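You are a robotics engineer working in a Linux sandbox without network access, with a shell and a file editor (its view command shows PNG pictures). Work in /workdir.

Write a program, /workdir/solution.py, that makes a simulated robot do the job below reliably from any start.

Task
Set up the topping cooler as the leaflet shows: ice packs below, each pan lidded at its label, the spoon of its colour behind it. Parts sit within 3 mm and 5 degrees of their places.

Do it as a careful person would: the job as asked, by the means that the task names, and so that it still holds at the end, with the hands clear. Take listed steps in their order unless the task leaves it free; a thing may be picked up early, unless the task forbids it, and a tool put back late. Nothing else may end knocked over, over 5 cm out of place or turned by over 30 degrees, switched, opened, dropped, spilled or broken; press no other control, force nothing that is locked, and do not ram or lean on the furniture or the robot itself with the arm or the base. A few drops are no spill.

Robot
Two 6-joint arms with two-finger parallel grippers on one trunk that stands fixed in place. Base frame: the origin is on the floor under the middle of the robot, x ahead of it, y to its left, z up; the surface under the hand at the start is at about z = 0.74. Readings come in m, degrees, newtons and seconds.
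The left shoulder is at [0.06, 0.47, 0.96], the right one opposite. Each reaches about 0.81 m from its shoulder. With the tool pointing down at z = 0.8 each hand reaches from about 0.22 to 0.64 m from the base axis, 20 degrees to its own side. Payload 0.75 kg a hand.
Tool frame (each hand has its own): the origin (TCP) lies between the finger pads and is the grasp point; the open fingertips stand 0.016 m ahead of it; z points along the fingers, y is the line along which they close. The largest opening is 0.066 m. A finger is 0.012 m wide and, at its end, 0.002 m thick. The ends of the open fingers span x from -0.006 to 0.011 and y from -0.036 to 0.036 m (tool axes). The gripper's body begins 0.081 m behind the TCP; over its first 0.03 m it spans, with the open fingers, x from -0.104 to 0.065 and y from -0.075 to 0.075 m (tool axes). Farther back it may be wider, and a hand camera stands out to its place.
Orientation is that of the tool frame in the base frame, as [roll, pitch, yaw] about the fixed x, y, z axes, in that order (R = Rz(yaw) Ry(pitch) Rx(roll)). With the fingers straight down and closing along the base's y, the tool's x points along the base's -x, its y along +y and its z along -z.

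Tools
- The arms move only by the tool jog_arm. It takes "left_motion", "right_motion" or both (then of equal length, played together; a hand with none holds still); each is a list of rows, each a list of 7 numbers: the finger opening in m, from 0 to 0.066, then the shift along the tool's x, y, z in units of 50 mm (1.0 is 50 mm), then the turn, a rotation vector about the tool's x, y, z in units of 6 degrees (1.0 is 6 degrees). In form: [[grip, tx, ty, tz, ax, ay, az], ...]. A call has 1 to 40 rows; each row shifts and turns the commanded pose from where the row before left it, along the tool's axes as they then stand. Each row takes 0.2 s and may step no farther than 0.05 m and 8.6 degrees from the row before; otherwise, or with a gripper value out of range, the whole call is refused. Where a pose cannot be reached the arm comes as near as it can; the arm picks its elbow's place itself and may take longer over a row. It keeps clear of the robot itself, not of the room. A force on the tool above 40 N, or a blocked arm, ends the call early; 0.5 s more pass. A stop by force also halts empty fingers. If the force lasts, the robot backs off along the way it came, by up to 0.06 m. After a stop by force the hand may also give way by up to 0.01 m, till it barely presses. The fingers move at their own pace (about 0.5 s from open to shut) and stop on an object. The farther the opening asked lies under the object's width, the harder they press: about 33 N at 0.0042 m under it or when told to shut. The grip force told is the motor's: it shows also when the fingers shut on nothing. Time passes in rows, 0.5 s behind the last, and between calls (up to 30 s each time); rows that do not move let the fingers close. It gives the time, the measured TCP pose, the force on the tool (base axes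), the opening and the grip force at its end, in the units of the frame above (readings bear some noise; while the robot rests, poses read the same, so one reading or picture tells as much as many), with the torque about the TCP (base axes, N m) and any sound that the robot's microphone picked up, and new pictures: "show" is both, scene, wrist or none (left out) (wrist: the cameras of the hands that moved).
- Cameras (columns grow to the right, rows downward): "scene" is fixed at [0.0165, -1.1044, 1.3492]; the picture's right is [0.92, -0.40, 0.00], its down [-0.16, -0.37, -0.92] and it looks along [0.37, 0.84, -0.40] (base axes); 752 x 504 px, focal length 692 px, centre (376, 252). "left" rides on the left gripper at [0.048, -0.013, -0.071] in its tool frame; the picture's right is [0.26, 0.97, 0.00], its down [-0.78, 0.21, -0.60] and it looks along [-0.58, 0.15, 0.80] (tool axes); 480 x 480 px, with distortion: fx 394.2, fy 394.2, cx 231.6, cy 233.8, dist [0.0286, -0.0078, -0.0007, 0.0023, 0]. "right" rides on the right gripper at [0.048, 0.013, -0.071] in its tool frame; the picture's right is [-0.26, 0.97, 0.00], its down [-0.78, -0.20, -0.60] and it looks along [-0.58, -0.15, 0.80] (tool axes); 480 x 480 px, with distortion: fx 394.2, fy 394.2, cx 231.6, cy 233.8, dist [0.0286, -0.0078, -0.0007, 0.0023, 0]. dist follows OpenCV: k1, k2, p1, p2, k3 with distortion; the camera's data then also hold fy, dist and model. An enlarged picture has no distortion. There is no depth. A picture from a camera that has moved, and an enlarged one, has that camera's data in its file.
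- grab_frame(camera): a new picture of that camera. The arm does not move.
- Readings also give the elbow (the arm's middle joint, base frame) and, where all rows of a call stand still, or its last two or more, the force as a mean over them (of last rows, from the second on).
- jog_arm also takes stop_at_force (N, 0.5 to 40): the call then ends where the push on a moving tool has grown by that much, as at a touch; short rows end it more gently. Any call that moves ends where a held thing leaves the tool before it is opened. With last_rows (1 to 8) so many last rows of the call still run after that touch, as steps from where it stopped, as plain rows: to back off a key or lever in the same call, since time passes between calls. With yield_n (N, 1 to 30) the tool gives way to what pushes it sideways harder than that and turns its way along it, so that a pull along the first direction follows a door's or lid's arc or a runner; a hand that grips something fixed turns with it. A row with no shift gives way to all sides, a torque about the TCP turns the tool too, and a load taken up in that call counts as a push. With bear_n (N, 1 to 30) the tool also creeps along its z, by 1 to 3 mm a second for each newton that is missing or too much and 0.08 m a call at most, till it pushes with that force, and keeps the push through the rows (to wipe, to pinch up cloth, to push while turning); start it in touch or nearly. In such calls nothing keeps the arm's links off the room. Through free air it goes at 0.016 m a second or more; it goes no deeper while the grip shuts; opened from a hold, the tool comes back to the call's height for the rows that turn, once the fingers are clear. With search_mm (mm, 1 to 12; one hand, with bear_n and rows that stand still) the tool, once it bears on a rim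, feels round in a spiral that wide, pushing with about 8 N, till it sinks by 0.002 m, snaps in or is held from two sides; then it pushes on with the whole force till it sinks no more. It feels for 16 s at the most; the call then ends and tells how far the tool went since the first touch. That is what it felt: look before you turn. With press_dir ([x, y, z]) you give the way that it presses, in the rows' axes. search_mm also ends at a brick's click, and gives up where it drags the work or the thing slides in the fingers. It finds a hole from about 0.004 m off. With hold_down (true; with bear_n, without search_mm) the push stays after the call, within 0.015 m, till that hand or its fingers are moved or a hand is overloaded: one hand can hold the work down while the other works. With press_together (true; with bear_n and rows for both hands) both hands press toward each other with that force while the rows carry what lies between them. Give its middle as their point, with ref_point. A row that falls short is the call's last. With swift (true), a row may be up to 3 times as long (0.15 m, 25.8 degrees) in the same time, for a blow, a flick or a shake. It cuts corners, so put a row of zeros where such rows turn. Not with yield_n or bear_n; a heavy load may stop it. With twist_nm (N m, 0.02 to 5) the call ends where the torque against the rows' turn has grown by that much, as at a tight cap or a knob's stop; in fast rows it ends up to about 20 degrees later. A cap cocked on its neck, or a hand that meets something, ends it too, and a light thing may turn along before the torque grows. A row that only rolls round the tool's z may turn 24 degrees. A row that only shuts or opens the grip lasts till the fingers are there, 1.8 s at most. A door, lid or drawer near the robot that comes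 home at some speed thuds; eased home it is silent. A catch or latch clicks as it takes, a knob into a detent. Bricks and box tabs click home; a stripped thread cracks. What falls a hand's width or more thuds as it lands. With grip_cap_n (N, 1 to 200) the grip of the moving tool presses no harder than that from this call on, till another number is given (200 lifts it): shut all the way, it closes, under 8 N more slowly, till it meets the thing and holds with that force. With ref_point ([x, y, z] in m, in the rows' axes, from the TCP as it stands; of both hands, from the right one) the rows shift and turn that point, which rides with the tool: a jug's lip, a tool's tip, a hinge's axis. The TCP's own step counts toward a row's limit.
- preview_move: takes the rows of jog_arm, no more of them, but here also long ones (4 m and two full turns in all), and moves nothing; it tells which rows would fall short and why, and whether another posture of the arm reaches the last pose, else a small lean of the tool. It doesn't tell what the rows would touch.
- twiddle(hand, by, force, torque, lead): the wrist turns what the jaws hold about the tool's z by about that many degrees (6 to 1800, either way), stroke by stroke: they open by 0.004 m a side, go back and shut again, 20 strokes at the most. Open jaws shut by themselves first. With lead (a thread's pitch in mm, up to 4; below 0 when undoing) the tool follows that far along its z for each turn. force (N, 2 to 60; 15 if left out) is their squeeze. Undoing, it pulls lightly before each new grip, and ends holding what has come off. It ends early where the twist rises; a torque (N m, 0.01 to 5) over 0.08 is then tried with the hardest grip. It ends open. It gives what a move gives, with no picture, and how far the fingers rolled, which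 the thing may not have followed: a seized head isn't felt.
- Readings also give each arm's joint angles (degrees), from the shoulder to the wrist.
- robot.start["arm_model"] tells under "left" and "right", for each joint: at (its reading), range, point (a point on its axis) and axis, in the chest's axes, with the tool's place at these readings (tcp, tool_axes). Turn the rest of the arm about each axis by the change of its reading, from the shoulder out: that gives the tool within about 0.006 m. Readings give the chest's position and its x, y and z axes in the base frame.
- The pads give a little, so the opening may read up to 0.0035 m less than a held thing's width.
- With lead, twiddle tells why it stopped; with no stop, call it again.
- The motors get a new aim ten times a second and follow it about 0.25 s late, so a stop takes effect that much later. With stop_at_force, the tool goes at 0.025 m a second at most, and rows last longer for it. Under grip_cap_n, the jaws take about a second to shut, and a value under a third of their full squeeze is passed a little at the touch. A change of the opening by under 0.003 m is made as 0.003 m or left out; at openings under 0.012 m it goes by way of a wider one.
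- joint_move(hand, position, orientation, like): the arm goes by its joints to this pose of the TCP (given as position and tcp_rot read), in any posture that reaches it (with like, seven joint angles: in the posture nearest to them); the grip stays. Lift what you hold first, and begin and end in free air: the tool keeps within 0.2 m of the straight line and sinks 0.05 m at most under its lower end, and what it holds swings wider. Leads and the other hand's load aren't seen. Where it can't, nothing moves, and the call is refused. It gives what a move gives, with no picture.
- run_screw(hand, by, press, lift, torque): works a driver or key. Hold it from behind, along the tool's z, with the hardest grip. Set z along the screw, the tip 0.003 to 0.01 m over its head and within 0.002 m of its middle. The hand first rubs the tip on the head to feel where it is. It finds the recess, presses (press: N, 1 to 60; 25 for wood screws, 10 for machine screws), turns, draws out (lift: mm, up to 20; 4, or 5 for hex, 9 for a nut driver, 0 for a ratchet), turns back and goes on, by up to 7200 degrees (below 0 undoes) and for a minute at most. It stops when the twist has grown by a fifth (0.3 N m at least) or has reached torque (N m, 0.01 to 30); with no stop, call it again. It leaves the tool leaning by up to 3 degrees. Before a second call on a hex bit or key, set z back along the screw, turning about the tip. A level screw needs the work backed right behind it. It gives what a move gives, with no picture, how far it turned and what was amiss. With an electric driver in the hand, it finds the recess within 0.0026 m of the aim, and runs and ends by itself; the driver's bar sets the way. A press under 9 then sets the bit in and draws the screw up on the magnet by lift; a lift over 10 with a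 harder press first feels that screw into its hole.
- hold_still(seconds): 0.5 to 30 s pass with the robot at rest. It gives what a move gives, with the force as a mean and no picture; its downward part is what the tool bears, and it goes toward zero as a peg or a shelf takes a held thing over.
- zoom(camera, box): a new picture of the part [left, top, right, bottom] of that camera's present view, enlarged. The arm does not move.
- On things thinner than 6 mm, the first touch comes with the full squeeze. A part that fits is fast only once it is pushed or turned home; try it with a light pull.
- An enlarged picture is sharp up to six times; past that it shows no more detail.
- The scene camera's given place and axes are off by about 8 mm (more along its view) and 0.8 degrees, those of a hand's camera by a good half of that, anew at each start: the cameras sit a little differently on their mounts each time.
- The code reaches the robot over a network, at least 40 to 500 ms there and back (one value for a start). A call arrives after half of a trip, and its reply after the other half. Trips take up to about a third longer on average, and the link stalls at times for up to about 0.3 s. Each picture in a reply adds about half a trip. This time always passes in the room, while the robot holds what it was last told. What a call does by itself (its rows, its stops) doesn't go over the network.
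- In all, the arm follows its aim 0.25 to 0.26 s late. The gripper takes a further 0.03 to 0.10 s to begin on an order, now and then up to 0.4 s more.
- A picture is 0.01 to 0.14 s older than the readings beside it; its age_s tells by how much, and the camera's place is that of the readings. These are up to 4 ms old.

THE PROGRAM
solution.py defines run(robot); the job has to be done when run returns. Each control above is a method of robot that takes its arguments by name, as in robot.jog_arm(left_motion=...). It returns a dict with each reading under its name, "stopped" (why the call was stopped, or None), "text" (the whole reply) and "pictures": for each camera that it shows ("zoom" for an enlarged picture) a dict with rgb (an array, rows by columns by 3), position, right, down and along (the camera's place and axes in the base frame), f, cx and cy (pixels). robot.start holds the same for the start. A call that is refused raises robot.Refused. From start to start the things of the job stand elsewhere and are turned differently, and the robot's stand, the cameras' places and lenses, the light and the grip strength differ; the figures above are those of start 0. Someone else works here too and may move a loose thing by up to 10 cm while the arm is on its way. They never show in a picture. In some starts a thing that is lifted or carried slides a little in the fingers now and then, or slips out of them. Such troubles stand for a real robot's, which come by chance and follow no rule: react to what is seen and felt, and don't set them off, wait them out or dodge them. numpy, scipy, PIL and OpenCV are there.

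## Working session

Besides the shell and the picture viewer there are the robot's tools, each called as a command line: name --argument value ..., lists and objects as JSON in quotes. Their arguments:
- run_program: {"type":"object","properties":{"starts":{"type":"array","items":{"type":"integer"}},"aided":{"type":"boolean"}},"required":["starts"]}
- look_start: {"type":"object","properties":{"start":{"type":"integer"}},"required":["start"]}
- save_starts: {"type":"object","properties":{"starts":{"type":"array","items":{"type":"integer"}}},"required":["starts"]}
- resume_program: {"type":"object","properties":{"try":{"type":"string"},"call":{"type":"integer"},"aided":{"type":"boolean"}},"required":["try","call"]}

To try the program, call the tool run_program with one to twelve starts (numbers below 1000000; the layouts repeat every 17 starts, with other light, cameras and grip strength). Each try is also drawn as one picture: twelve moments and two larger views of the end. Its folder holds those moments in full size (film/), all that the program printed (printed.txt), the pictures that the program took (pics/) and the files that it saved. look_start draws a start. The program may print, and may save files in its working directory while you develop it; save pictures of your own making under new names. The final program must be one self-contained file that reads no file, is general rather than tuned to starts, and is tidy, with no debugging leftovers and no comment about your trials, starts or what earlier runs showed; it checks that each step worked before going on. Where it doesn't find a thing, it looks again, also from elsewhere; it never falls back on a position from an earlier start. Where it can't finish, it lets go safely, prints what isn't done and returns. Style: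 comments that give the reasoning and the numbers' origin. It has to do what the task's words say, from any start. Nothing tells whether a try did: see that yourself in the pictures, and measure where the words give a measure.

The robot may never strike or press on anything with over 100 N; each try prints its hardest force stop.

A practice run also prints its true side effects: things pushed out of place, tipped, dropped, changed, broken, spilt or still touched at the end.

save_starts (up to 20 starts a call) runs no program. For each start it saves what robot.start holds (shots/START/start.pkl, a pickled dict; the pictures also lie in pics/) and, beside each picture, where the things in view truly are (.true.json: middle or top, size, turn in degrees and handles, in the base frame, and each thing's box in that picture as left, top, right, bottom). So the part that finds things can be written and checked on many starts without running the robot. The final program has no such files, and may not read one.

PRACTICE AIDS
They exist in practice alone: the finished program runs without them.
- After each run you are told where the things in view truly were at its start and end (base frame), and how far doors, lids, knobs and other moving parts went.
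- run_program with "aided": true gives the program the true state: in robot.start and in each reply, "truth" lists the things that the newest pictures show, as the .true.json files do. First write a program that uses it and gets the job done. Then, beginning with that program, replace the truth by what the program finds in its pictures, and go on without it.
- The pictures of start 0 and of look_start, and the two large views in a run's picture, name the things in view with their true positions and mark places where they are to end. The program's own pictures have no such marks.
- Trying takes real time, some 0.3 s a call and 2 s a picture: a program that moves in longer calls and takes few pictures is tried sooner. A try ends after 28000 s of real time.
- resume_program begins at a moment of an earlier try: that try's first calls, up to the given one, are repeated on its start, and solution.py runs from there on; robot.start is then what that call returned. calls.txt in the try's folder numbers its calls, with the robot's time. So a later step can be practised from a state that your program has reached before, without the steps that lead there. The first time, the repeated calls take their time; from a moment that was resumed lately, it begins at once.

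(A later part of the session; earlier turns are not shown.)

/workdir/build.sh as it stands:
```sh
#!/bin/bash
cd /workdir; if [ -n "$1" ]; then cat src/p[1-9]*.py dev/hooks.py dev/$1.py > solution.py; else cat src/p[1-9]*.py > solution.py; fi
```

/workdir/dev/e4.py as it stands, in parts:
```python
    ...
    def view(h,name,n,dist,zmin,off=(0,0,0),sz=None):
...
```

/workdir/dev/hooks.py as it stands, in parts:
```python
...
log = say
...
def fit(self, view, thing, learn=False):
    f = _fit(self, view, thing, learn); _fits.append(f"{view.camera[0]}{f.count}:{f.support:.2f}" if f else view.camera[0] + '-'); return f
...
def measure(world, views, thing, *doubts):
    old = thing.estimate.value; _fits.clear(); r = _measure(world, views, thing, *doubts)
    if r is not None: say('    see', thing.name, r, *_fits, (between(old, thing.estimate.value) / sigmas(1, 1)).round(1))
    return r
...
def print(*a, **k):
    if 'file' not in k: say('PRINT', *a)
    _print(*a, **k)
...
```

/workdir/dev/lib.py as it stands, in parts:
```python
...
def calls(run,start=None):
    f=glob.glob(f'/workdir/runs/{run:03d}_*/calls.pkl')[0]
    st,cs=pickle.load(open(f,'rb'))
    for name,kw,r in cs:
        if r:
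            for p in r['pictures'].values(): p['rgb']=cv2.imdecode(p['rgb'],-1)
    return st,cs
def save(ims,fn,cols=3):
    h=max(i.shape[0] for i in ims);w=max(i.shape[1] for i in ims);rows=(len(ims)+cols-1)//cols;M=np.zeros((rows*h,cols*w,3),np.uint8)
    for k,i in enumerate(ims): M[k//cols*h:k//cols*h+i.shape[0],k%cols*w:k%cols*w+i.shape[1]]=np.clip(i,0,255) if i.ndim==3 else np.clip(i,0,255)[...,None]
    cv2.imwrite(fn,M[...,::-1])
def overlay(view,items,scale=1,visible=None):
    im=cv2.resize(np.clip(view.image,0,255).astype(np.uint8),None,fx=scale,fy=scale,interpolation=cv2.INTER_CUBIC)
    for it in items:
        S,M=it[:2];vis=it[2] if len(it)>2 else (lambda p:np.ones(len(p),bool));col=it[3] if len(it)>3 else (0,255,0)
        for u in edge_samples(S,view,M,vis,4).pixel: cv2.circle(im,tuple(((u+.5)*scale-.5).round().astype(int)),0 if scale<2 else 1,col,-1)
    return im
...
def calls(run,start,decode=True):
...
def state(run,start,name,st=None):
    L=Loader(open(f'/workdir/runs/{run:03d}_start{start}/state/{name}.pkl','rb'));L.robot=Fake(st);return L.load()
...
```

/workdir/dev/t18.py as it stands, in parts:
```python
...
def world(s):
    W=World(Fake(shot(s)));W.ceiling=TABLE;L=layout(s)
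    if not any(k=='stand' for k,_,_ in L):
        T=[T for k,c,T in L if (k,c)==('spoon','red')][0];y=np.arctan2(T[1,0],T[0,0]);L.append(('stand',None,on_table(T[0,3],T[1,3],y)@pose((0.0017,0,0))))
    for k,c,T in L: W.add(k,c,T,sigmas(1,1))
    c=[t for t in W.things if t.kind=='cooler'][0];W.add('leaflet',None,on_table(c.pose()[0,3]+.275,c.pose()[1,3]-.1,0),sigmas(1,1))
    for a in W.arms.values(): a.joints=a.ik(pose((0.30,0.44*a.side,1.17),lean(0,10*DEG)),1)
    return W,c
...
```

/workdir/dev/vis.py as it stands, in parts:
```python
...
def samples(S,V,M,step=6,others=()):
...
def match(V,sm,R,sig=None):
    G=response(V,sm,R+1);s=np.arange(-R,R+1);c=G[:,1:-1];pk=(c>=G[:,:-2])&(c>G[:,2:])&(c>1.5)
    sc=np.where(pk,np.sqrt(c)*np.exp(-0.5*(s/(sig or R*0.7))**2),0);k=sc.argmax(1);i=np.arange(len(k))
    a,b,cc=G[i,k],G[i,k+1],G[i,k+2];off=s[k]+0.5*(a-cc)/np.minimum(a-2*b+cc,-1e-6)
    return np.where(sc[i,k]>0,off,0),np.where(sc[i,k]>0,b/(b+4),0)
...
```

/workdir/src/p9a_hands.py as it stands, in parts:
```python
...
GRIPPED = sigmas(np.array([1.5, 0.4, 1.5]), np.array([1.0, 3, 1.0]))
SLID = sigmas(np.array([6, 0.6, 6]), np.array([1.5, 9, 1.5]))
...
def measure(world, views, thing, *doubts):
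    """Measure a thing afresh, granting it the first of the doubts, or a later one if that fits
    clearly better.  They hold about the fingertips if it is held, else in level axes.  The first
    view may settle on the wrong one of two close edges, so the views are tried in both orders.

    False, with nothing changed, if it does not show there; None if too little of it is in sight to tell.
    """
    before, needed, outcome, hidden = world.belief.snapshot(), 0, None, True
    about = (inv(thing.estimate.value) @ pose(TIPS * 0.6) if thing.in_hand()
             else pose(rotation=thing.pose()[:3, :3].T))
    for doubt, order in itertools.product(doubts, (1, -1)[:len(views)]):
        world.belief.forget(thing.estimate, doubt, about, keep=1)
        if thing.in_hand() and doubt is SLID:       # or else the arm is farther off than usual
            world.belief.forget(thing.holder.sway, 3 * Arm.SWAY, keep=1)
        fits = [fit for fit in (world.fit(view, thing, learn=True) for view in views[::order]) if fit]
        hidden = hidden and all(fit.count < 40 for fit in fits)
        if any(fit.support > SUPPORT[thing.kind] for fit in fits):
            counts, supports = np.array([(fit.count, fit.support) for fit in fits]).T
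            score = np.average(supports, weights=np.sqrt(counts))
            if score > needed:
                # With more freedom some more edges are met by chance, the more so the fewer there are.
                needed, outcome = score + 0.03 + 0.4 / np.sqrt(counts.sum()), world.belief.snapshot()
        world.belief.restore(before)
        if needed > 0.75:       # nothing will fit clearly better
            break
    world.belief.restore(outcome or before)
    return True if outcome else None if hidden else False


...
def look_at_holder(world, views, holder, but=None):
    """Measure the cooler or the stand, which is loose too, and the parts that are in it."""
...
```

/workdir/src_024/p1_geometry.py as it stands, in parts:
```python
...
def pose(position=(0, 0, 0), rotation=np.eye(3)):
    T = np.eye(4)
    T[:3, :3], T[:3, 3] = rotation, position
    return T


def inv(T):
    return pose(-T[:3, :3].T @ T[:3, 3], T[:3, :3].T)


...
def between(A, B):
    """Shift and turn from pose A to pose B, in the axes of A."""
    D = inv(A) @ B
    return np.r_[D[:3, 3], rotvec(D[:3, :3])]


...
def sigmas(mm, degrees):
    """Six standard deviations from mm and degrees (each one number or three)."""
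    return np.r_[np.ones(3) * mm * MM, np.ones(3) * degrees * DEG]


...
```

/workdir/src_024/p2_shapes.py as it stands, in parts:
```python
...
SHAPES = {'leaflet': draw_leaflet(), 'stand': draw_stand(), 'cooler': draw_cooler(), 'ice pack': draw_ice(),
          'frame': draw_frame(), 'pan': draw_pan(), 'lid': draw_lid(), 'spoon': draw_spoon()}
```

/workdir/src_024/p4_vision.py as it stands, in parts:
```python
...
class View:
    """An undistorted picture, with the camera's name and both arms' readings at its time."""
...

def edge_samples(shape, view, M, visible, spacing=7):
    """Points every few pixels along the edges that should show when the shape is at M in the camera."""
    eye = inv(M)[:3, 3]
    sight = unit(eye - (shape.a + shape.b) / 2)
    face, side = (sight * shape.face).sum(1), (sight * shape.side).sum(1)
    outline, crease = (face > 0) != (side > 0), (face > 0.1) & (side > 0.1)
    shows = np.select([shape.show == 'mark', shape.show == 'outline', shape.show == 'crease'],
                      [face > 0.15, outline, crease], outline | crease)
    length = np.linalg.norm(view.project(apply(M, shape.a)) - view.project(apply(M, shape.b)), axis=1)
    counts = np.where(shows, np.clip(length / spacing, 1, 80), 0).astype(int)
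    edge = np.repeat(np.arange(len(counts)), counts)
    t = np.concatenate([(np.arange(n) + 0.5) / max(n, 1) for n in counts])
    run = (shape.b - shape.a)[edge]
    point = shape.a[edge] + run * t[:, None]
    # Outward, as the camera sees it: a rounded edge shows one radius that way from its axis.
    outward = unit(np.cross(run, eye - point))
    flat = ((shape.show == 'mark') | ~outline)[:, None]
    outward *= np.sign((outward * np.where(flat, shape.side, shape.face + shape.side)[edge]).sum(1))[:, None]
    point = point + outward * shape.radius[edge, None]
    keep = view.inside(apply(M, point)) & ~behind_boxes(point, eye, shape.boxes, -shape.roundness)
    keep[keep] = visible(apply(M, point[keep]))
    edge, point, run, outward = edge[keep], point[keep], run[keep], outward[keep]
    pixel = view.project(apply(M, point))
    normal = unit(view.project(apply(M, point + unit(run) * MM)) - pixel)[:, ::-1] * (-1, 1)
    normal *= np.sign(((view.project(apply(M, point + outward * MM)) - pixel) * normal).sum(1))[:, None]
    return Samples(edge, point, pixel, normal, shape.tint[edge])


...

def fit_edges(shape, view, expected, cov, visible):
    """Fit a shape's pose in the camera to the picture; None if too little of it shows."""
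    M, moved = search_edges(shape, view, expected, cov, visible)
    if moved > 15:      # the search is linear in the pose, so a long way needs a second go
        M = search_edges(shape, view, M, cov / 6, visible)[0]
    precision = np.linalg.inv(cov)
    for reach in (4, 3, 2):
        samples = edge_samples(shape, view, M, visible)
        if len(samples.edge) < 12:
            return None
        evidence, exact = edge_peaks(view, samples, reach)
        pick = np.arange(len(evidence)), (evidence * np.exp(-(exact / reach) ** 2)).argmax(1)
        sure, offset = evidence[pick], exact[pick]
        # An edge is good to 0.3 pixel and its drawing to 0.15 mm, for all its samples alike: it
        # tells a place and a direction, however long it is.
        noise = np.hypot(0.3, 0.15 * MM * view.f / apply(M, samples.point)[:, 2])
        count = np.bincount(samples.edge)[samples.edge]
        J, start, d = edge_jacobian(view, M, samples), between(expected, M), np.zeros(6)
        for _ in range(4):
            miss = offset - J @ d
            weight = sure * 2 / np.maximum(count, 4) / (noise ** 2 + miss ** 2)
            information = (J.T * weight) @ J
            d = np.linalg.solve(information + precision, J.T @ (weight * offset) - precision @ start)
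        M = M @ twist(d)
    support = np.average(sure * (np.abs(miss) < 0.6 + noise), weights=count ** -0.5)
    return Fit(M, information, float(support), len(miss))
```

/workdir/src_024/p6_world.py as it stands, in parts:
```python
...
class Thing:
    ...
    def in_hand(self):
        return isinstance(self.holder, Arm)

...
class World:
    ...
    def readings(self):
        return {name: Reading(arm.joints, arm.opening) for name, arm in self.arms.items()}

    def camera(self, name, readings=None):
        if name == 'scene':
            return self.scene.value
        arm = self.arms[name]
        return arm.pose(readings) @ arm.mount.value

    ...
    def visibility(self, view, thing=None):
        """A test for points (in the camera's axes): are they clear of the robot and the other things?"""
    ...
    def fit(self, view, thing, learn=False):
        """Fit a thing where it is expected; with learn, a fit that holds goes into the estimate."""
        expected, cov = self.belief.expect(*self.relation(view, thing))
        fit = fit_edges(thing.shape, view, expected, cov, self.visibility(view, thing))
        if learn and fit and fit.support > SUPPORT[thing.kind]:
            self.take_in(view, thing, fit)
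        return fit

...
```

View /workdir/dev/m0.png

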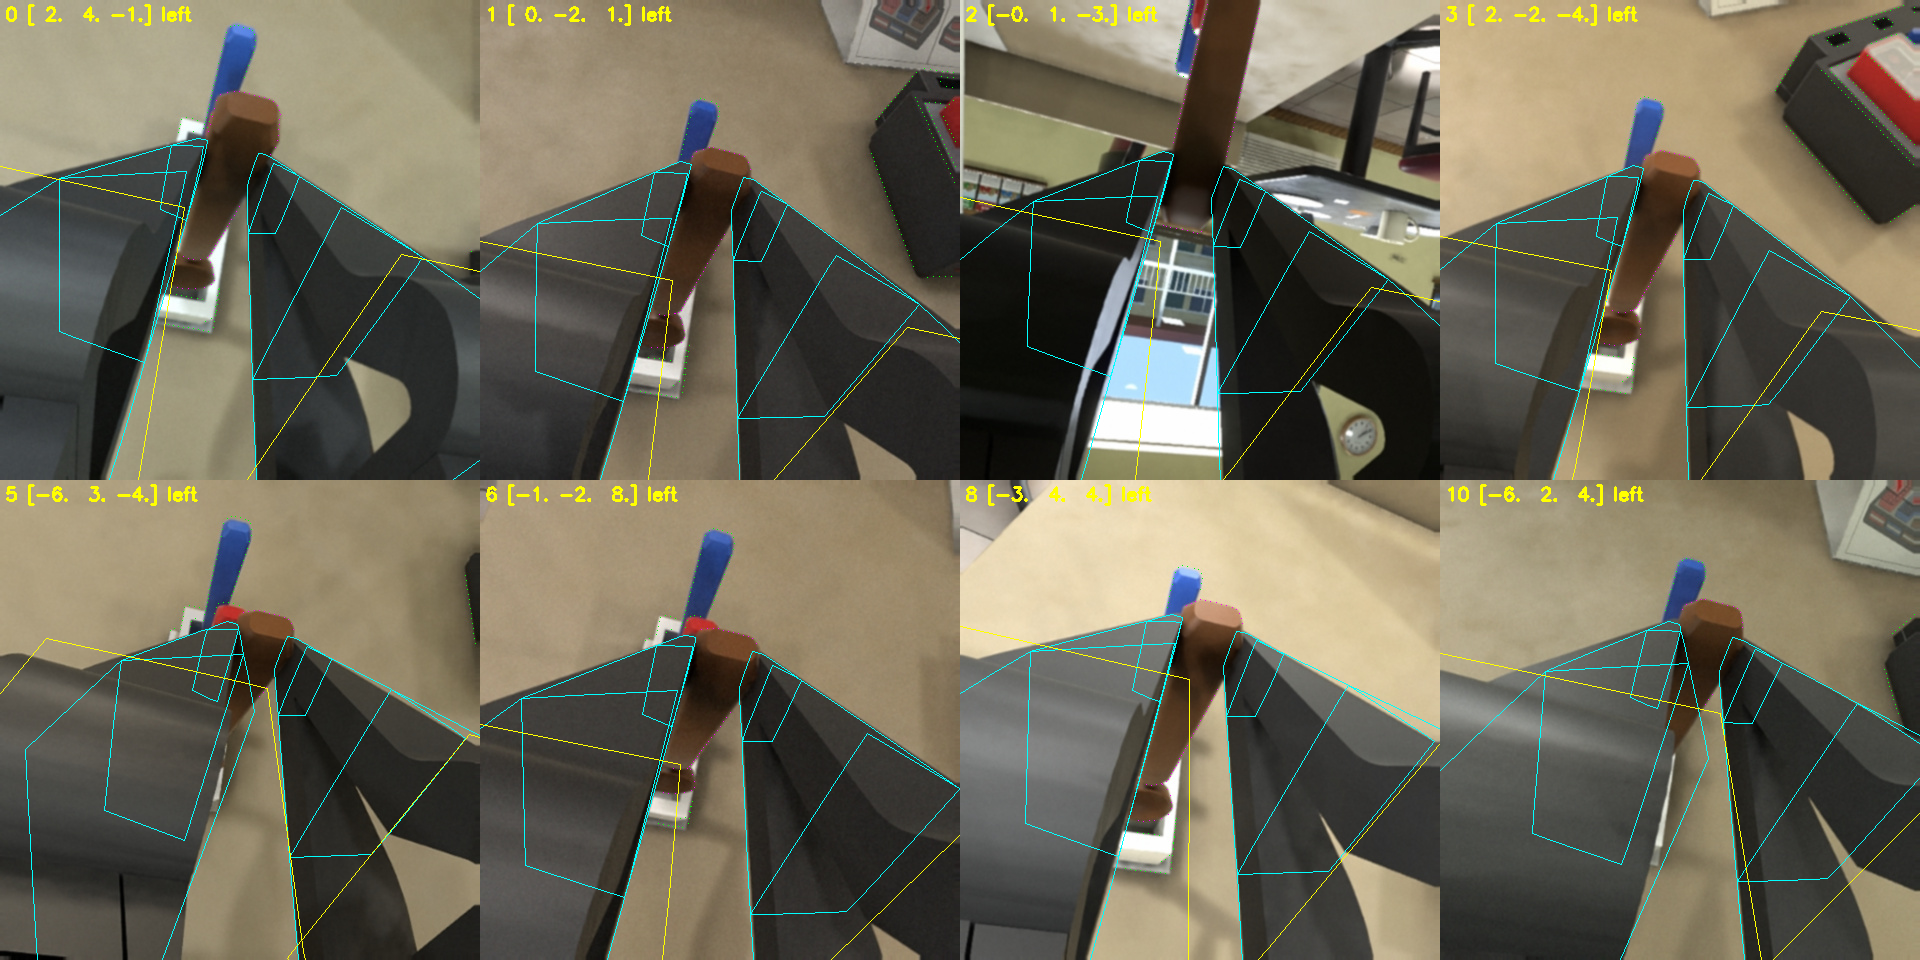

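```bash
cd /workdir/dev && cat t34.py t35.py | head -60; grep -n -E "^LEG|^leg|OFF|PRINT" ../runs/024_start5/log.txt | tail -22 | cut -c1-210
```

```text
from t18 import *
def job(s):
    W,c=world(s);P=lambda x,y,z,yaw=0:pose(np.array([x,y,z])*MM,rot_z(yaw*DEG))
    get=lambda k,col=None:[t for t in W.things if t.kind==k and t.colour==col]
    Y=dict(red=79,blue=0,brown=-79);ice=get('ice pack');lids=get('lid')
    jobs=[(ice[0],P(-14,-58,12,90)),(ice[1],P(-14,58,12,90)),(get('frame')[0],P(-14,0,58,90))]+[(get('pan',k)[0],P(-14,y,36)) for k,y in Y.items()]+[(t,P(-14,y,90)) for t,y in zip(lids,Y.values())]+[(get('spoon',k)[0],P(76,Y[k],16)) for k in('brown','red','blue')]
    J=Job.__new__(Job);J.world=W;J.cooler=c;J.seats=dict(jobs);return J,W,c
if __name__=='__main__':
  for s in map(int,sys.argv[1:]):
    J,W,c=job(s);C=c.pose();obs=W.obstacles([c]);print('layout',s,'yaw',list(range(-24,25,6)))
    for L,ang in [(.02,0),(.03,-25),(.03,0),(.03,25),(.042,-50),(.042,-25),(.042,0),(.042,25)]:
        sh=-L*rot_z(ang*DEG)[:,0];row=[]
        for yaw in range(-24,25,6):
            T=C@pose(sh,rot_z(yaw*DEG));g=W.distances(apply(T,c.shape.skin),obs,floor=False).min()
            row.append(f"{J.awkwardness(T):5.1f}{'*' if g<0.008 else ' '}")
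        print((sh[:2]*1e3).round(),*row)
"""cache of the inspections of runs: state, views, truth"""
from lib import *
import re,lib
NAMES = {'ice pack': 'ice pack', 'frame': 'pan frame', 'red pan': 'strawberry pan', 'blue pan': 'blueberry pan', 'brown pan': 'chocolate chip pan', 'lid': 'topping lid', 'red spoon': 'red topping spoon', 'blue spoon': 'blue topping spoon', 'brown spoon': 'brown topping spoon'}
def inspections(run,start):
    pics=[];out=[];cur=None
    for l in open(f'/workdir/runs/{run:03d}_start{start}/log.txt'):
        m=re.match(r'\s+picture (\d+) (\w+)',l)
        if m: pics.append((int(m[1]),m[2]));cur=None
        m=re.match(r'\s+(OFF|off) (\w+) ([a-z ]+) \[(.*?)\] ([\d.]+) TRUE (?:\(array\(\[(.*?)\]\))?',l)
        if m:
            if cur is None: cur=dict(pics=pics[-2:],parts=[]);out.append(cur)
            cur['parts'].append((m[1]=='OFF',m[3],np.array(m[6].split(','),float) if m[6] else None,np.array(m[4].split(),float)))
    return out
def load(run,start,cs,ins):
    J=state(run,start,f"pic{ins['pics'][-1][0]:04d}");views=[]
    for n,cam in ins['pics']:
        p=dict(next(iter(cs[n-1][2]['pictures'].values())));p['rgb']=cv2.imdecode(p['rgb'],-1);views.append(View(p,cam,J.world.readings()))
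    for t in J.world.things: t.shape=lib.shape_of(t) if hasattr(lib,'shape_of') else t.shape
    return J,views,[t for t in J.seats if t.holder is J.cooler]
if __name__=='__main__':
    st,cs=calls(24,3,False);ins=[i for i in inspections(24,3) if i['pics'][0][0]==234][0]
    J,views,parts=load(24,3,cs,ins);W=J.world;c=J.cooler;measure(W,views[::-1],c,standing(1,.3));pan=parts[-1];ims=[]
    for k in range(2):
        v=views[0];M=inv(W.camera(v.camera,v.readings))@pan.pose();ims.append(overlay(v,[(pan.shape,M,W.visibility(v,pan))],3)[620:1220,520:1160])
        print(J.offset(pan));measure(W,views,pan,doubts_in_holder(pan,1)[0])
    save(ims,'m0.png',2)
1369:  OFF right frame [-0.1 -0.8 -0.2] 0.3 TRUE (array([ 0., -1.,  0.]), 0.0, 0)
1370:  OFF right brown pan [-0. -0.  0.] 0.3 TRUE (array([0., 0., 0.]), 0.0, 0)
1371:  OFF right blue pan [ 0.5 -0.9  0.3] 0.3 TRUE (array([ 1., -1.,  0.]), 0.0, 0)
1372:  OFF right red pan [0.6 0.1 0.3] 0.3 TRUE (array([1., 0., 0.]), 0.0, 0)
1373:  OFF right lid [-0.6 -0.4 -0.6] 0.5 TRUE (array([ 0., -1.,  0.]), 0.0, 0)
1374:  OFF right lid [-0.2 -1.  -0.6] 0.3 TRUE (array([ 0., -1.,  0.]), 0.0, 0)
1375:  OFF right lid [ 0.6 -0.   0.3] 1.3 TRUE (array([1., 1., 0.]), 0.0, 0)
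1376:  OFF right brown spoon [1.4 1.7 0.8] 2.1 TRUE (array([2.1, 3. , 0. ]), 0.0, 4)
1377:  OFF right blue spoon [ 2.2  0.9 -0.1] 2.8 TRUE (array([2.1, 1. , 0. ]), 0.0, 3)
1378:  OFF right red spoon [ 2.   1.2 -0.1] 3.0 TRUE (array([2.1, 1. , 0. ]), 0.0, 3)
1393:  OFF left ice pack [-0.2 -1.2 -2. ] 2.5 TRUE (array([ 1., -1.,  0.]), 0.0, 0)
1394:  OFF left ice pack [ 0.2  0.9 -0.1] 0.4 TRUE (array([1., 1., 0.]), 0.0, 0)
1395:  OFF left frame [-0.1 -0.7 -0.2] 0.3 TRUE (array([ 0., -1.,  0.]), 0.0, 0)
1396:  OFF left brown pan [ 0.1 -0.   0. ] 0.3 TRUE (array([0., 0., 0.]), 0.0, 0)
1397:  OFF left blue pan [ 0.5 -0.9  0.3] 0.2 TRUE (array([ 1., -1.,  0.]), 0.0, 0)
1398:  OFF left red pan [0.6 0.1 0.3] 0.3 TRUE (array([1., 0., 0.]), 0.0, 0)
1399:  OFF left lid [-0.6 -0.4 -0.6] 0.4 TRUE (array([ 0., -1.,  0.]), 0.0, 0)
1400:  OFF left lid [-0.1 -0.9 -0.6] 0.3 TRUE (array([ 0., -1.,  0.]), 0.0, 0)
1401:  OFF left lid [ 0.6  0.8 -0.7] 0.4 TRUE (array([1., 1., 0.]), 0.0, 0)
1402:  OFF left brown spoon [1.4 1.7 0.9] 2.1 TRUE (array([2.1, 3. , 0. ]), 0.0, 4)
1403:  OFF left blue spoon [ 2.2  0.8 -0.1] 3.0 TRUE (array([2.1, 1. , 0. ]), 0.0, 3)
1404:  OFF left red spoon [ 2.   1.2 -0.2] 3.0 TRUE (array([2.1, 1. , 0. ]), 0.0, 3)
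```

```bash
cd /workdir/dev && grep -n -E "^LEG|^leg|PRINT|see brown spoon|OFF .* brown spoon" ../runs/024_start5/log.txt | sed -n '/brown spoon/,$p' | head -60 | cut -c1-200
```

```text
824:LEG call 737 t=1231 brown spoon left g=0.0 at [0.386 0.505 0.744] c=1.5 tilt=55F q=[  18   -1  159 -146   35  -15] -> seat [0.631 0.03  0.762] c=6.2 tilt=58F q=[-48  62  39  57  48 105] (0s)
830:    see brown spoon True l31:0.82 [-0.4 -0.4 -0.1 -0.2  0.5 -0.5]
836:    see brown spoon True l40:0.82 [-0.   0.1  0.6  0.2 -0.1 -0.1]
844:    see brown spoon True l49:0.82 [-0.1  0.4  0.7  0.2 -0.1 -0.2]
848:leg call 751 t=1254 brown spoon left g=0.0 at [0.383 0.506 0.816] c=0.0 tilt=54F q=[  19  -21  153 -100   21  -64] -> seat [0.631 0.03  0.757] c=3.8 tilt=58F q=[-48  62  39  57  48 104] (0s)
855:    see brown spoon True l- s63:0.45 l- s63:0.83 [-5.5 -0.3 -1.3 -0.3 -0.5 -0.1]
863:    see brown spoon True l- s62:0.39 l- s62:0.76 [-3.2  0.5 -0.4  0.2 -2.5 -0.1]
865:PRINT the left arm is at the end of its reach; trying again
866:leg call 767 t=1283 brown spoon left g=0.0 at [0.626 0.03  0.821] c=0.0 tilt=57F q=[-48  65  20  48  60 120] -> spot [0.427 0.244 0.74 ] c=0.7 tilt=40F q=[-43  30  96  41  71  57] (2s)
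872:    see brown spoon False l45:0.19 l26:0.16 [0. 0. 0. 0. 0. 0.]
873:PRINT the brown spoon is not where it was; trying again
899:LEG call 804 t=1360 brown spoon left g=0.0 at [0.436 0.251 0.745] c=1.0 tilt=30F q=[ -2  46  85 -29  66 -48] -> seat [0.63  0.028 0.758] c=7.6 tilt=58 q=[-48  60  42  57  44 -74] (0s)
902:    see brown spoon True l62:0.56 l62:0.57 [ 0.1 -0.1  0.  -0.5 -0.   0. ]
905:    see brown spoon True l67:0.66 l67:0.66 [-0.   0.8  0.2  0.5  0.   0. ]
910:    see brown spoon True l68:0.61 l68:0.59 [0.2 0.4 0.2 0.1 0.  0. ]
913:    see brown spoon True l42:0.84 [-5.2  1.3  0.4  0.5  1.9 -0.1]
914:leg call 817 t=1383 brown spoon left g=0.0 at [0.438 0.252 0.782] c=0.0 tilt=30F q=[ -2  42  85 -29  69 -50] -> seat [0.63  0.028 0.758] c=5.3 tilt=60 q=[-48  62  39  60  48 -78] (0s)
919:    see brown spoon True l42:0.85 s63:0.80 [ 0.1 -0.4 -0.1 -0.  -1.4  0.2]
925:    see brown spoon True l42:0.90 s63:0.22 l44:0.91 s63:0.58 [-4.9 -1.  -0.2 -0.3  0.8  0.9]
936:    see brown spoon True l43:0.51 s29:0.41 l43:0.81 s29:0.91 [0.8 2.3 0.6 0.9 1.4 0.1]
942:    see brown spoon True l45:0.80 s27:0.90 [ 0.7 -0.5 -0.2 -0.3 -0.3  0.1]
948:    see brown spoon True l45:0.72 s29:0.90 [-0.4 -0.7 -0.  -0.3  0.1  0.2]
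954:    see brown spoon True l- s41:0.85 [-0.  -0.2 -0.4  0.5 -0.2  0. ]
970:  OFF left brown spoon [ 2.8 -0.9 -0.4] 2.4 TRUE (array([ 2.1, -2. ,  0. ]), 0.0, 2)
971:LEG call 878 t=1457 brown spoon left g=0.0 at [0.632 0.029 0.757] c=5.7 tilt=58 q=[-46  56  51  58  34 -72] -> seat [0.631 0.029 0.757] c=8.1 tilt=58 q=[-47  60  42  57  44 -74] (1s)
976:    see brown spoon True l- s44:0.86 [ 0.  -0.  -0.  -0.  -0.   0.1]
981:    see brown spoon True l43:0.89 s37:0.90 [ 0.3  0.3  0.1  0.1 -0.1 -0.7]
988:    see brown spoon True l68:0.91 s25:0.91 [-0.2 -0.4  0.  -0.3  0.1  0.1]
992:    see brown spoon True l42:0.83 [ 3.1  0.7 -0.5  0.2 -1.1  0.3]
993:leg call 892 t=1476 brown spoon left g=0.0 at [0.633 0.026 0.831] c=0.0 tilt=58 q=[-46  51  47  48  39 -59] -> seat [0.631 0.029 0.757] c=8.0 tilt=57 q=[-47  60  42  55  44 -73] (0s)
997:    see brown spoon True l43:0.83 s63:0.88 [-2.  -0.4 -0.1 -0.1  0.2  1. ]
1003:    see brown spoon True l42:0.89 s63:0.79 [ 0.7 -0.1  0.1 -0.  -0.3 -0.3]
1014:    see brown spoon True l43:0.86 s28:0.87 [ 0.4  0.  -0.   0.  -0.1  0. ]
1020:    see brown spoon True l- s41:0.83 [-0.3  0.  -0.3  0.5  0.   0.5]
1036:  OFF left brown spoon [ 2.9 -0.7 -0.3] 3.4 TRUE (array([ 2.1, -2. ,  0. ]), -2.0, 3)
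1037:LEG call 929 t=1519 brown spoon left g=0.0 at [0.632 0.029 0.757] c=5.2 tilt=58 q=[ -48   61   40 -124  -45  107] -> seat [0.631 0.029 0.757] c=8.1 tilt=58 q=[ -47   60   42 -123  -44  106] (0s)
1042:    see brown spoon True l- s43:0.85 [-0.1  0.   0.   0.1 -0.   0.7]
1047:    see brown spoon True l35:0.91 s41:0.89 [-1.3 -1.6 -0.1 -0.2  0.2  0.5]
1054:    see brown spoon True l69:0.87 s23:0.89 [-0.6 -0.8 -0.9 -0.3  0.3  0.7]
1058:    see brown spoon True l42:0.90 [ 3.6 -1.5  0.3 -0.6 -1.5  0. ]
1059:leg call 954 t=1556 brown spoon left g=0.0 at [0.632 0.026 0.825] c=0.0 tilt=57 q=[ -48   61   27 -132  -56  120] -> seat [0.631 0.029 0.757] c=8.4 tilt=56 q=[ -47   61   40 -127  -46  110] (0s)
1063:    see brown spoon True l42:0.92 s62:0.85 [-3.1  0.1  0.   0.2  0.5  0.1]
1069:    see brown spoon True l42:0.93 s62:0.81 [ 1.1  0.1 -0.   0.  -0.1 -0.5]
1081:    see brown spoon True l43:0.62 s28:0.73 [-0.5  0.5  0.2  0.2  0.3 -0. ]
1087:    see brown spoon True l42:0.52 s29:0.84 l42:0.81 s29:0.88 [-0.3  1.   1.1  0.4  0.5  0.7]
1093:    see brown spoon True l42:0.83 s28:0.72 [-1.   0.2 -0.2  0.   0.8  0.3]
1099:    see brown spoon True l- s40:0.63 l- s40:0.63 l- s41:0.64 [ 0.2  0.1  0.6 -2.8 -2.3  0.4]
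1115:  OFF left brown spoon [-1.2  2.7  0.5] 3.1 TRUE (array([ 2.1,  7. , -1. ]), 0.0, 7)
1116:LEG call 1022 t=1637 brown spoon left g=0.0 at [0.63  0.029 0.757] c=2.5 tilt=60F q=[ -48   58   50 -115  -42  -87] -> seat [0.631 0.029 0.762] c=6.8 tilt=58F q=[ -48   62   38 -124  -49  -75] (0
1123:    see brown spoon True l25:0.74 s43:0.59 l19:0.17 s44:0.80 l17:0.23 s44:0.81 [ 0.2 -1.2 -2.2 -5.   3.   1.7]
1124:LEG call 1026 t=1647 brown spoon left g=0.0 at [0.63  0.026 0.756] c=3.6 tilt=57 q=[-46  57  50  59  40 -85] -> seat [0.631 0.028 0.757] c=8.7 tilt=58 q=[-47  61  42  57  45 -74] (0s)
1125:PRINT the left arm was stopped (row 16 (row 16: the arm can't take that pose from this posture; short by 0.008 m and 5.0 degrees)); trying again
1126:LEG call 1030 t=1656 brown spoon left g=0.0 at [0.63  0.026 0.756] c=4.1 tilt=57 q=[ -46   57   50 -121  -40   95] -> seat [0.631 0.028 0.757] c=8.7 tilt=58 q=[ -47   61   42 -123  -45  106] (0s)
1131:    see brown spoon True l- s45:0.81 [-0.3  0.4  0.8 -0.1  0.8  0.4]
1136:    see brown spoon True l37:0.75 s45:0.86 [ 0.1  0.5 -0.   0.6 -0.3  2.4]
1143:    see brown spoon True l67:0.86 s28:0.88 [-0.2 -0.2 -0.3  0.2 -0.3 -0.7]
1147:    see brown spoon True l43:0.81 [ 1.2 -0.1  0.5 -0.  -0.5  0. ]
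1148:leg call 1054 t=1686 brown spoon left g=0.0 at [0.631 0.028 0.829] c=0.0 tilt=57 q=[ -47   55   37 -131  -52  109] -> seat [0.631 0.028 0.757] c=8.7 tilt=58 q=[ -47   60   41 -124  -45  107] (0s)
1152:    see brown spoon True l43:0.92 s62:0.82 [ 0.7  0.4  0.1  0.3 -1.  -0.1]
1158:    see brown spoon True l43:0.92 s64:0.68 [-1.1 -0.  -0.  -0.   0.3 -0.2]
```

```bash
cd /workdir/dev && sed -n 845,873p ../runs/024_start5/log.txt | cut -c1-150; cat > t43.py <<'E'
from lib import *
import lib
st,cs=calls(24,5,False)
def views_at(J,pics):
    out=[]
    for n,cam in pics:
        p=dict(next(iter(cs[n-1][2]['pictures'].values())));p['rgb']=cv2.imdecode(p['rgb'],-1);out.append(View(p,cam,J.world.readings()))
    return out
orig=lib.edge_samples
ims=[]
for sp in (7,3.5):
    lib.edge_samples=lambda shape,view,M,vis,spacing=7:orig(shape,view,M,vis,spacing if view.camera=='scene' or shape is not SHAPES['spoon'] else spacing*sp/7)
    a,b=map(int,sys.argv[1:3])
    J=state(24,5,f'pic{b:04d}');W=J.world;arm=W.arms['left'];t=arm.load;vs=views_at(J,[(a,'left'),(b,'scene')])
    old=t.estimate.value;look_at_holder(W,vs,J.cooler);print([ (f.count,f.support) if f else None for f in [W.fit(v,t) for v in vs]])
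    print(measure(W,vs,t,GRIPPED*.4,SLID/2,SLID),between(old,t.estimate.value)/sigmas(1,1),[ (f.count,f.support) if f else None for f in [W.fit(v,t) for v in vs]])
    for v in vs: ims.append(overlay(v,[(t.shape,inv(W.camera(v.camera,v.readings))@t.pose(),W.visibility(v,t))],2)[:960,200:1160] if v.camera=='scene' else overlay(v,[(t.shape,inv(W.camera(v.camera,v.readings))@t.pose(),W.visibility(v,t))],2))
save([cv2.resize(i,None,fx=.6,fy=.6,interpolation=cv2.INTER_AREA) for i in ims],'m0.png',2)
E
```

```text
      settle 748 [0.8] [0.6 0.9 0.2 0.4 1.1 0.4]
      move 750 left 10 [  19.  -22.  153. -101.   21.  -63.] [-0.5 -0.8  0.2 -1.6  0.   1.1]
   picture 751 left
leg call 751 t=1254 brown spoon left g=0.0 at [0.383 0.506 0.816] c=0.0 tilt=54F q=[  19  -21  153 -100   21  -64] -> seat [0.631 0.03  0.757] c=3.8 t
      move 753 left 66 [-48.  59.  31.  50.  55. 116.] [-0.5 -3.   4.   0.5 -2.7 -1.9]
   picture 754 left
   picture 755 scene
    see cooler True s120:0.55 l37:0.26 s120:0.55 l35:0.26 [ 0.  -0.   0.2  0.   0.   0. ]
    see frame True l30:0.74 [ 0.2 -0.1 -0.  -0.   0.  -0.1]
    see lid True l22:0.43 [ 0.   0.1  0.   0.   0.  -0.1]
    see brown spoon True l- s63:0.45 l- s63:0.83 [-5.5 -0.3 -1.3 -0.3 -0.5 -0.1]
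      settle 760 [11.9 15.1  6.1  6.2  4.2  7.4] [ 0.1 -0.3  1.2  0.4 -0.1 -0.5]
      settle 765 [ 6.3  2.9  6.3 14.2  2.3  4.4] [ 0.1 -0.9  2.2  0.7 -0.9 -1.1]
   picture 766 left
   picture 767 scene
    see cooler True s126:0.55 l38:0.28 s126:0.55 l50:0.24 [-0.  0.  0.  0. -0.  0.]
    see frame True l28:0.62 [ 0.1 -0.   0.  -0.   0.  -0. ]
    see lid True l18:0.51 [ 0.   0.1 -0.   0.   0.  -0. ]
    see brown spoon True l- s62:0.39 l- s62:0.76 [-3.2  0.5 -0.4  0.2 -2.5 -0.1]
      settle 767 [11.9] [ 0.1 -0.9  2.2  0.7 -0.9 -1.1]
PRINT the left arm is at the end of its reach; trying again
leg call 767 t=1283 brown spoon left g=0.0 at [0.626 0.03  0.821] c=0.0 tilt=57F q=[-48  65  20  48  60 120] -> spot [0.427 0.244 0.74 ] c=0.7 tilt=40
      move 768 left 30 [-43.  27.  95.  40.  74.  60.] [ 0.   0.8 -1.6  0.   1.   1.3]
   picture 769 left
      settle 772 [9.8 3.8 3.4 1.4] [ 0.1 -0.1  0.4  0.3 -0.1 -0.1]
      settle 775 [6.2 2.  1.6 1. ] [ 0.2  0.2  0.1  0.3 -0.1 -0. ]
   picture 779 left
    see brown spoon False l45:0.19 l26:0.16 [0. 0. 0. 0. 0. 0.]
PRINT the brown spoon is not where it was; trying again
```

```bash
cd /workdir/dev && python t43.py 754 755
```

```text
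[None, (64, 0.1504636669930943)]
True [-5.508 -0.336 -1.267 -0.349 -0.521 -0.071] [None, (63, 0.8086155509658587)]
[(21, 0.8213290180478795), (64, 0.1504636669930943)]
True [-5.508 -0.336 -1.267 -0.349 -0.521 -0.071] [None, (63, 0.8086155509658587)]
```

View /workdir/dev/m0.png

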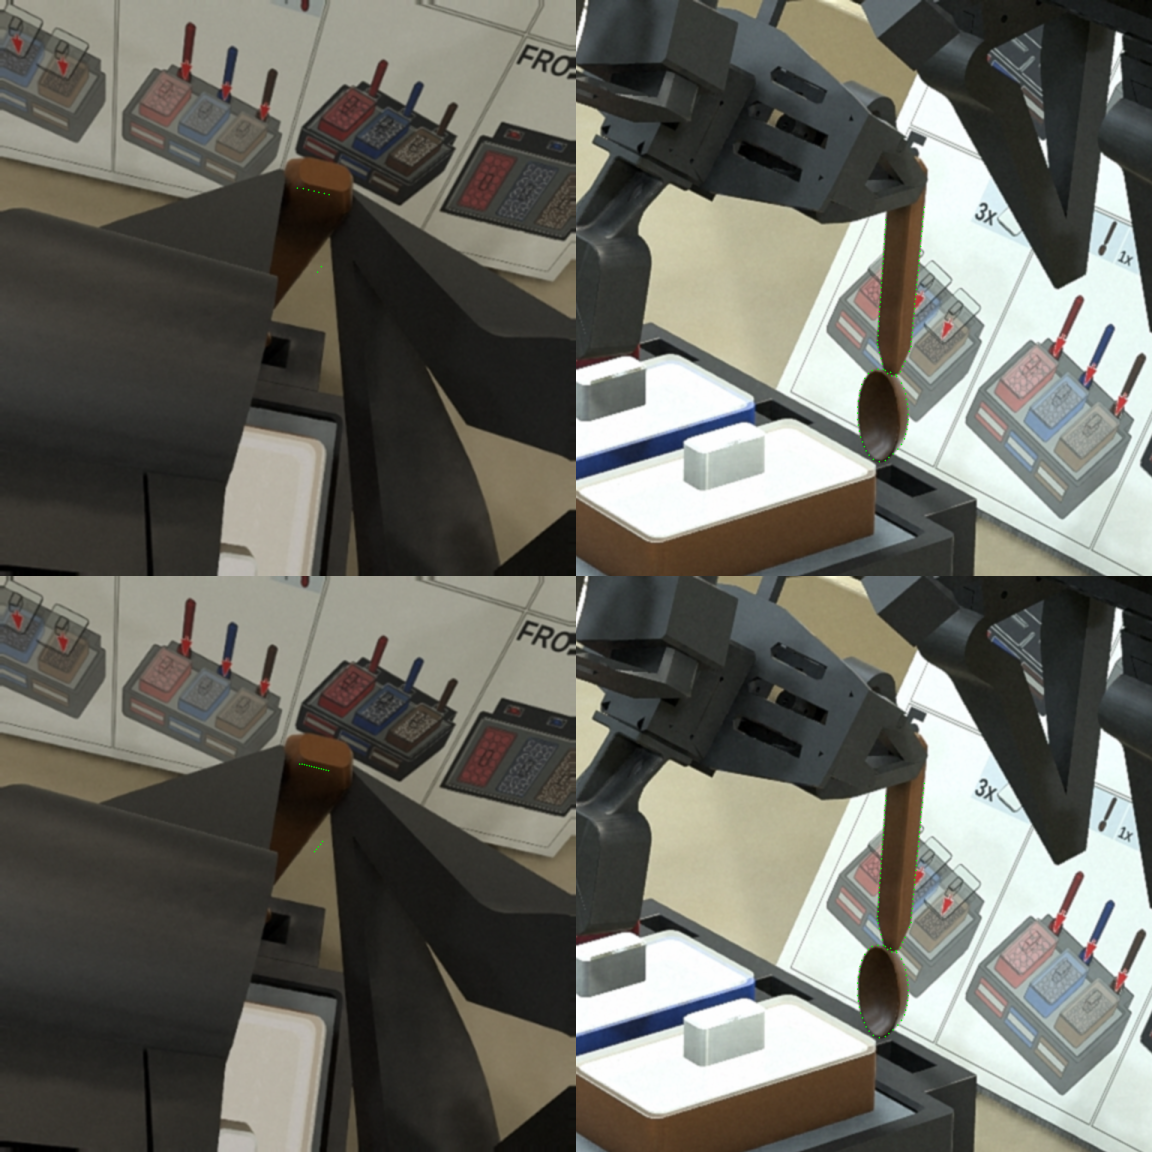

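```bash
cd /workdir/dev && cat > t44.py <<'E'
import re,glob,numpy as np
np.set_printoptions(precision=1,suppress=True,linewidth=170)
for d in sorted(glob.glob('/workdir/runs/02[34]_start*')):
    cur=None
    for l in open(d+'/log.txt'):
        m=re.match(r'leg call (\d+) t=\d+ ([a-z ]+) (left|right) .*-> seat .* tilt=(\w+) q=\[(.*?)\]',l)
        if m and 'spoon' in m[2]: cur=[m[2],m[3],m[4],m[5],[],[]];continue
        if cur:
            m=re.match(r'\s+see (\w+ spoon) True (.*) \[(.*)\]',l)
            if m and m[1]==cur[0]: cur[4].append(np.array(m[3].split(),float))
            m=re.match(r'\s+see cooler True .*?[lr](\d+):([\d.]+)',l)
            if m: cur[5].append(m[1]+':'+m[2])
            if l.startswith(('LEG','leg','PRINT')) or 'OFF' in l:
                if len(cur[4])>1: print(d[-10:],cur[0][:4],cur[1][0],cur[2],re.sub(' +',' ',cur[3]),np.sum(cur[4][:2],0)[:3],*cur[5][:3])
                cur=None
E
python t44.py | cut -c1-130
```

```text
023_start0 brow l 57F -54 64 37 58 57 98 [ 0.  -0.3  0.5] 18:0.59 24:0.61 27:0.59
023_start0 blue l 38F -45 49 55 35 55 116 [ 0.9 -0.3  3.1] 22:0.74 26:0.73 57:0.83
023_start1 brow r 48  43 48 60 -48 42 69 [-2.2  0.2  0.1]
023_start1 blue r 58  49 60 43 -58 46 76 [-2.6  0.4 -0.4]
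023_start2 brow l 55 -51 59 43 53 46 -72 [-1.3 -0.1 -1. ]
023_start2 blue l 57F -46 47 69 69 37 89 [ 0.5 -1.5  2.3] 36:0.49 27:0.81
023_start3 brow r 58  46 62 39 -52 39 65 [-0.9  0.3 -0.1]
023_start4 brow l 57F -48 58 47 59 47 101 [ 0.  -0.1  0.9] 43:0.52 31:0.58 29:0.55
023_start4 blue l 48F -41 45 66 49 39 108 [-0.1 -0.9 -0.1] 12:0.42 27:0.68 24:0.78
023_start7 brow r 48  41 49 58 -47 43 68 [0.5 0.1 0. ]
023_start7 blue r 58F  48 64 38 -58 48 -102 [3.  1.5 2. ] 28:0.35 30:0.18 53:0.59
24_start10 brow r 47  42 45 66 -49 42 72 [-1.   0.2  0. ] 183:0.73
24_start10 blue r 59  50 58 47 -62 49 83 [ 0.5 -0.4 -0.2] 172:0.70
24_start10 red  l 58F  -49 55 54 -117 -45 -85 [ 3.5 -0.4  0.4] 169:0.59
024_start5 brow l 58F -48 62 39 57 48 104 [-8.7  0.2 -1.7] 37:0.26 38:0.28
024_start5 brow l 60 -48 62 39 60 48 -78 [-4.8 -1.4 -0.3] 124:0.85
024_start5 brow l 57 -47 60 42 55 44 -73 [-1.3 -0.5  0. ] 130:0.78
024_start5 brow l 56  -47 61 40 -127 -46 110 [-2.   0.2  0. ] 132:0.78
024_start5 brow l 58  -47 60 41 -124 -45 107 [-0.4  0.4  0.1] 130:0.79
024_start5 blue l 48F -41 49 60 47 41 112 [ 2.3 -0.6 -0.2] 24:0.00 26:0.00 32:0.55
024_start5 red  l 27 -30 48 51 15 58 -35 [-2.   0.4 -0.4] 32:0.89 32:0.88 123:0.79
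024_start6 brow r 58  47 54 54 -63 44 84 [ 1.3 -0.2  0.1] 171:0.61
024_start6 blue l 58F -50 62 40 58 50 101 [ 0.  -1.  -0.2] 29:0.61 28:0.57 29:0.62
024_start6 red  l 68 -47 51 68 -95 -48 71 [-2.6 -0.6  0. ] 218:0.58
024_start6 red  l 47F -43 49 60 46 44 111 [-0.1  0.2  0.1] 17:0.80 222:0.60
024_start8 brow r 59  50 62 40 -58 50 78 [ 0.  -0.1 -0.1] 196:0.71
024_start8 blue l 48F -46 54 50 45 49 112 [ 0.1 -0.8  0.2] 22:0.81 136:0.81
024_start8 red  l 47F -40 41 74 52 38 105 [ 0.1 -0.9  0.1] 133:0.80
024_start9 brow r 57  47 55 53 -61 45 83 [-0.3  0.3 -0.1] 201:0.63
024_start9 blue l 58F -49 64 39 58 49 102 [ 0.1 -0.4 -0.3]
024_start9 blue l 58F -50 64 38 58 50 102 [-0.6 -0.2  0. ] 32:0.57 29:0.51 27:0.52
024_start9 blue l 56F  -49 61 42 -125 -47 -73 [ 0.  -0.2  0.4] 20:0.73 20:0.73 20:0.76
024_start9 red  l 47F -42 48 60 47 43 111 [ 0.2 -0.4 -1.2] 219:0.62
```

```bash
cd /workdir && python - <<'E'
import re
p='src/p9a_hands.py';s=open(p).read()
s=s.replace("""        if thing.in_hand() and doubt is SLID:       # or else the arm is farther off than usual
""","""        if thing.in_hand() and doubt is not doubts[0]:      # or else the arm is farther off than usual
""");open(p,'w').write(s)
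p='src/p4_vision.py';s=open(p).read()
s=s.replace("""        samples = edge_samples(shape, view, M, visible)
        if len(samples.edge) < 12:
            return None
""","""        samples = edge_samples(shape, view, M, visible, spacing)
        if len(samples.edge) < 12:
            return None
""").replace("def fit_edges(shape, view, expected, cov, visible):","def fit_edges(shape, view, expected, cov, visible, spacing=7):").replace("def edge_samples(shape, view, M, visible, spacing=7):","def edge_samples(shape, view, M, visible, spacing):");open(p,'w').write(s)
p='src/p6_world.py';s=open(p).read()
s=s.replace("""        fit = fit_edges(thing.shape, view, expected, cov, self.visibility(view, thing))
""","""        visible = self.visibility(view, thing)
        fit = fit_edges(thing.shape, view, expected, cov, visible)
        if fit is None and thing.in_hand() and thing.holder.name == view.camera:
            # Of a spoon between the fingers only the end may show.
            fit = fit_edges(thing.shape, view, expected, cov, visible, spacing=3.5)
""");open(p,'w').write(s)
E
cd dev; sed -i 's/for sp in (7,3.5):/for sp in (7,):/' t43.py; python t43.py 754 755;  python t43.py 766 767
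```

```text
[(21, 0.8204042641434779), (64, 0.1504636669930943)]
True [ 4.053  0.42   1.663  0.055 -2.537 -0.078] [(19, 0.8436647448273412), (61, 0.7808681038024768)]
[None, (65, 0.16048541617292)]
True [ 0.488  0.122  0.105  0.029 -3.083 -0.188] [None, (63, 0.7407064293460132)]
```

```bash
cd /workdir && ./build.sh e8 && python -c "import ast;ast.parse(open('solution.py').read())" && df -h /workdir | tail -1 && du -sh runs
```

```text
/dev/vda        252G  6.3G   75G   8% /
4.6G	runs
```

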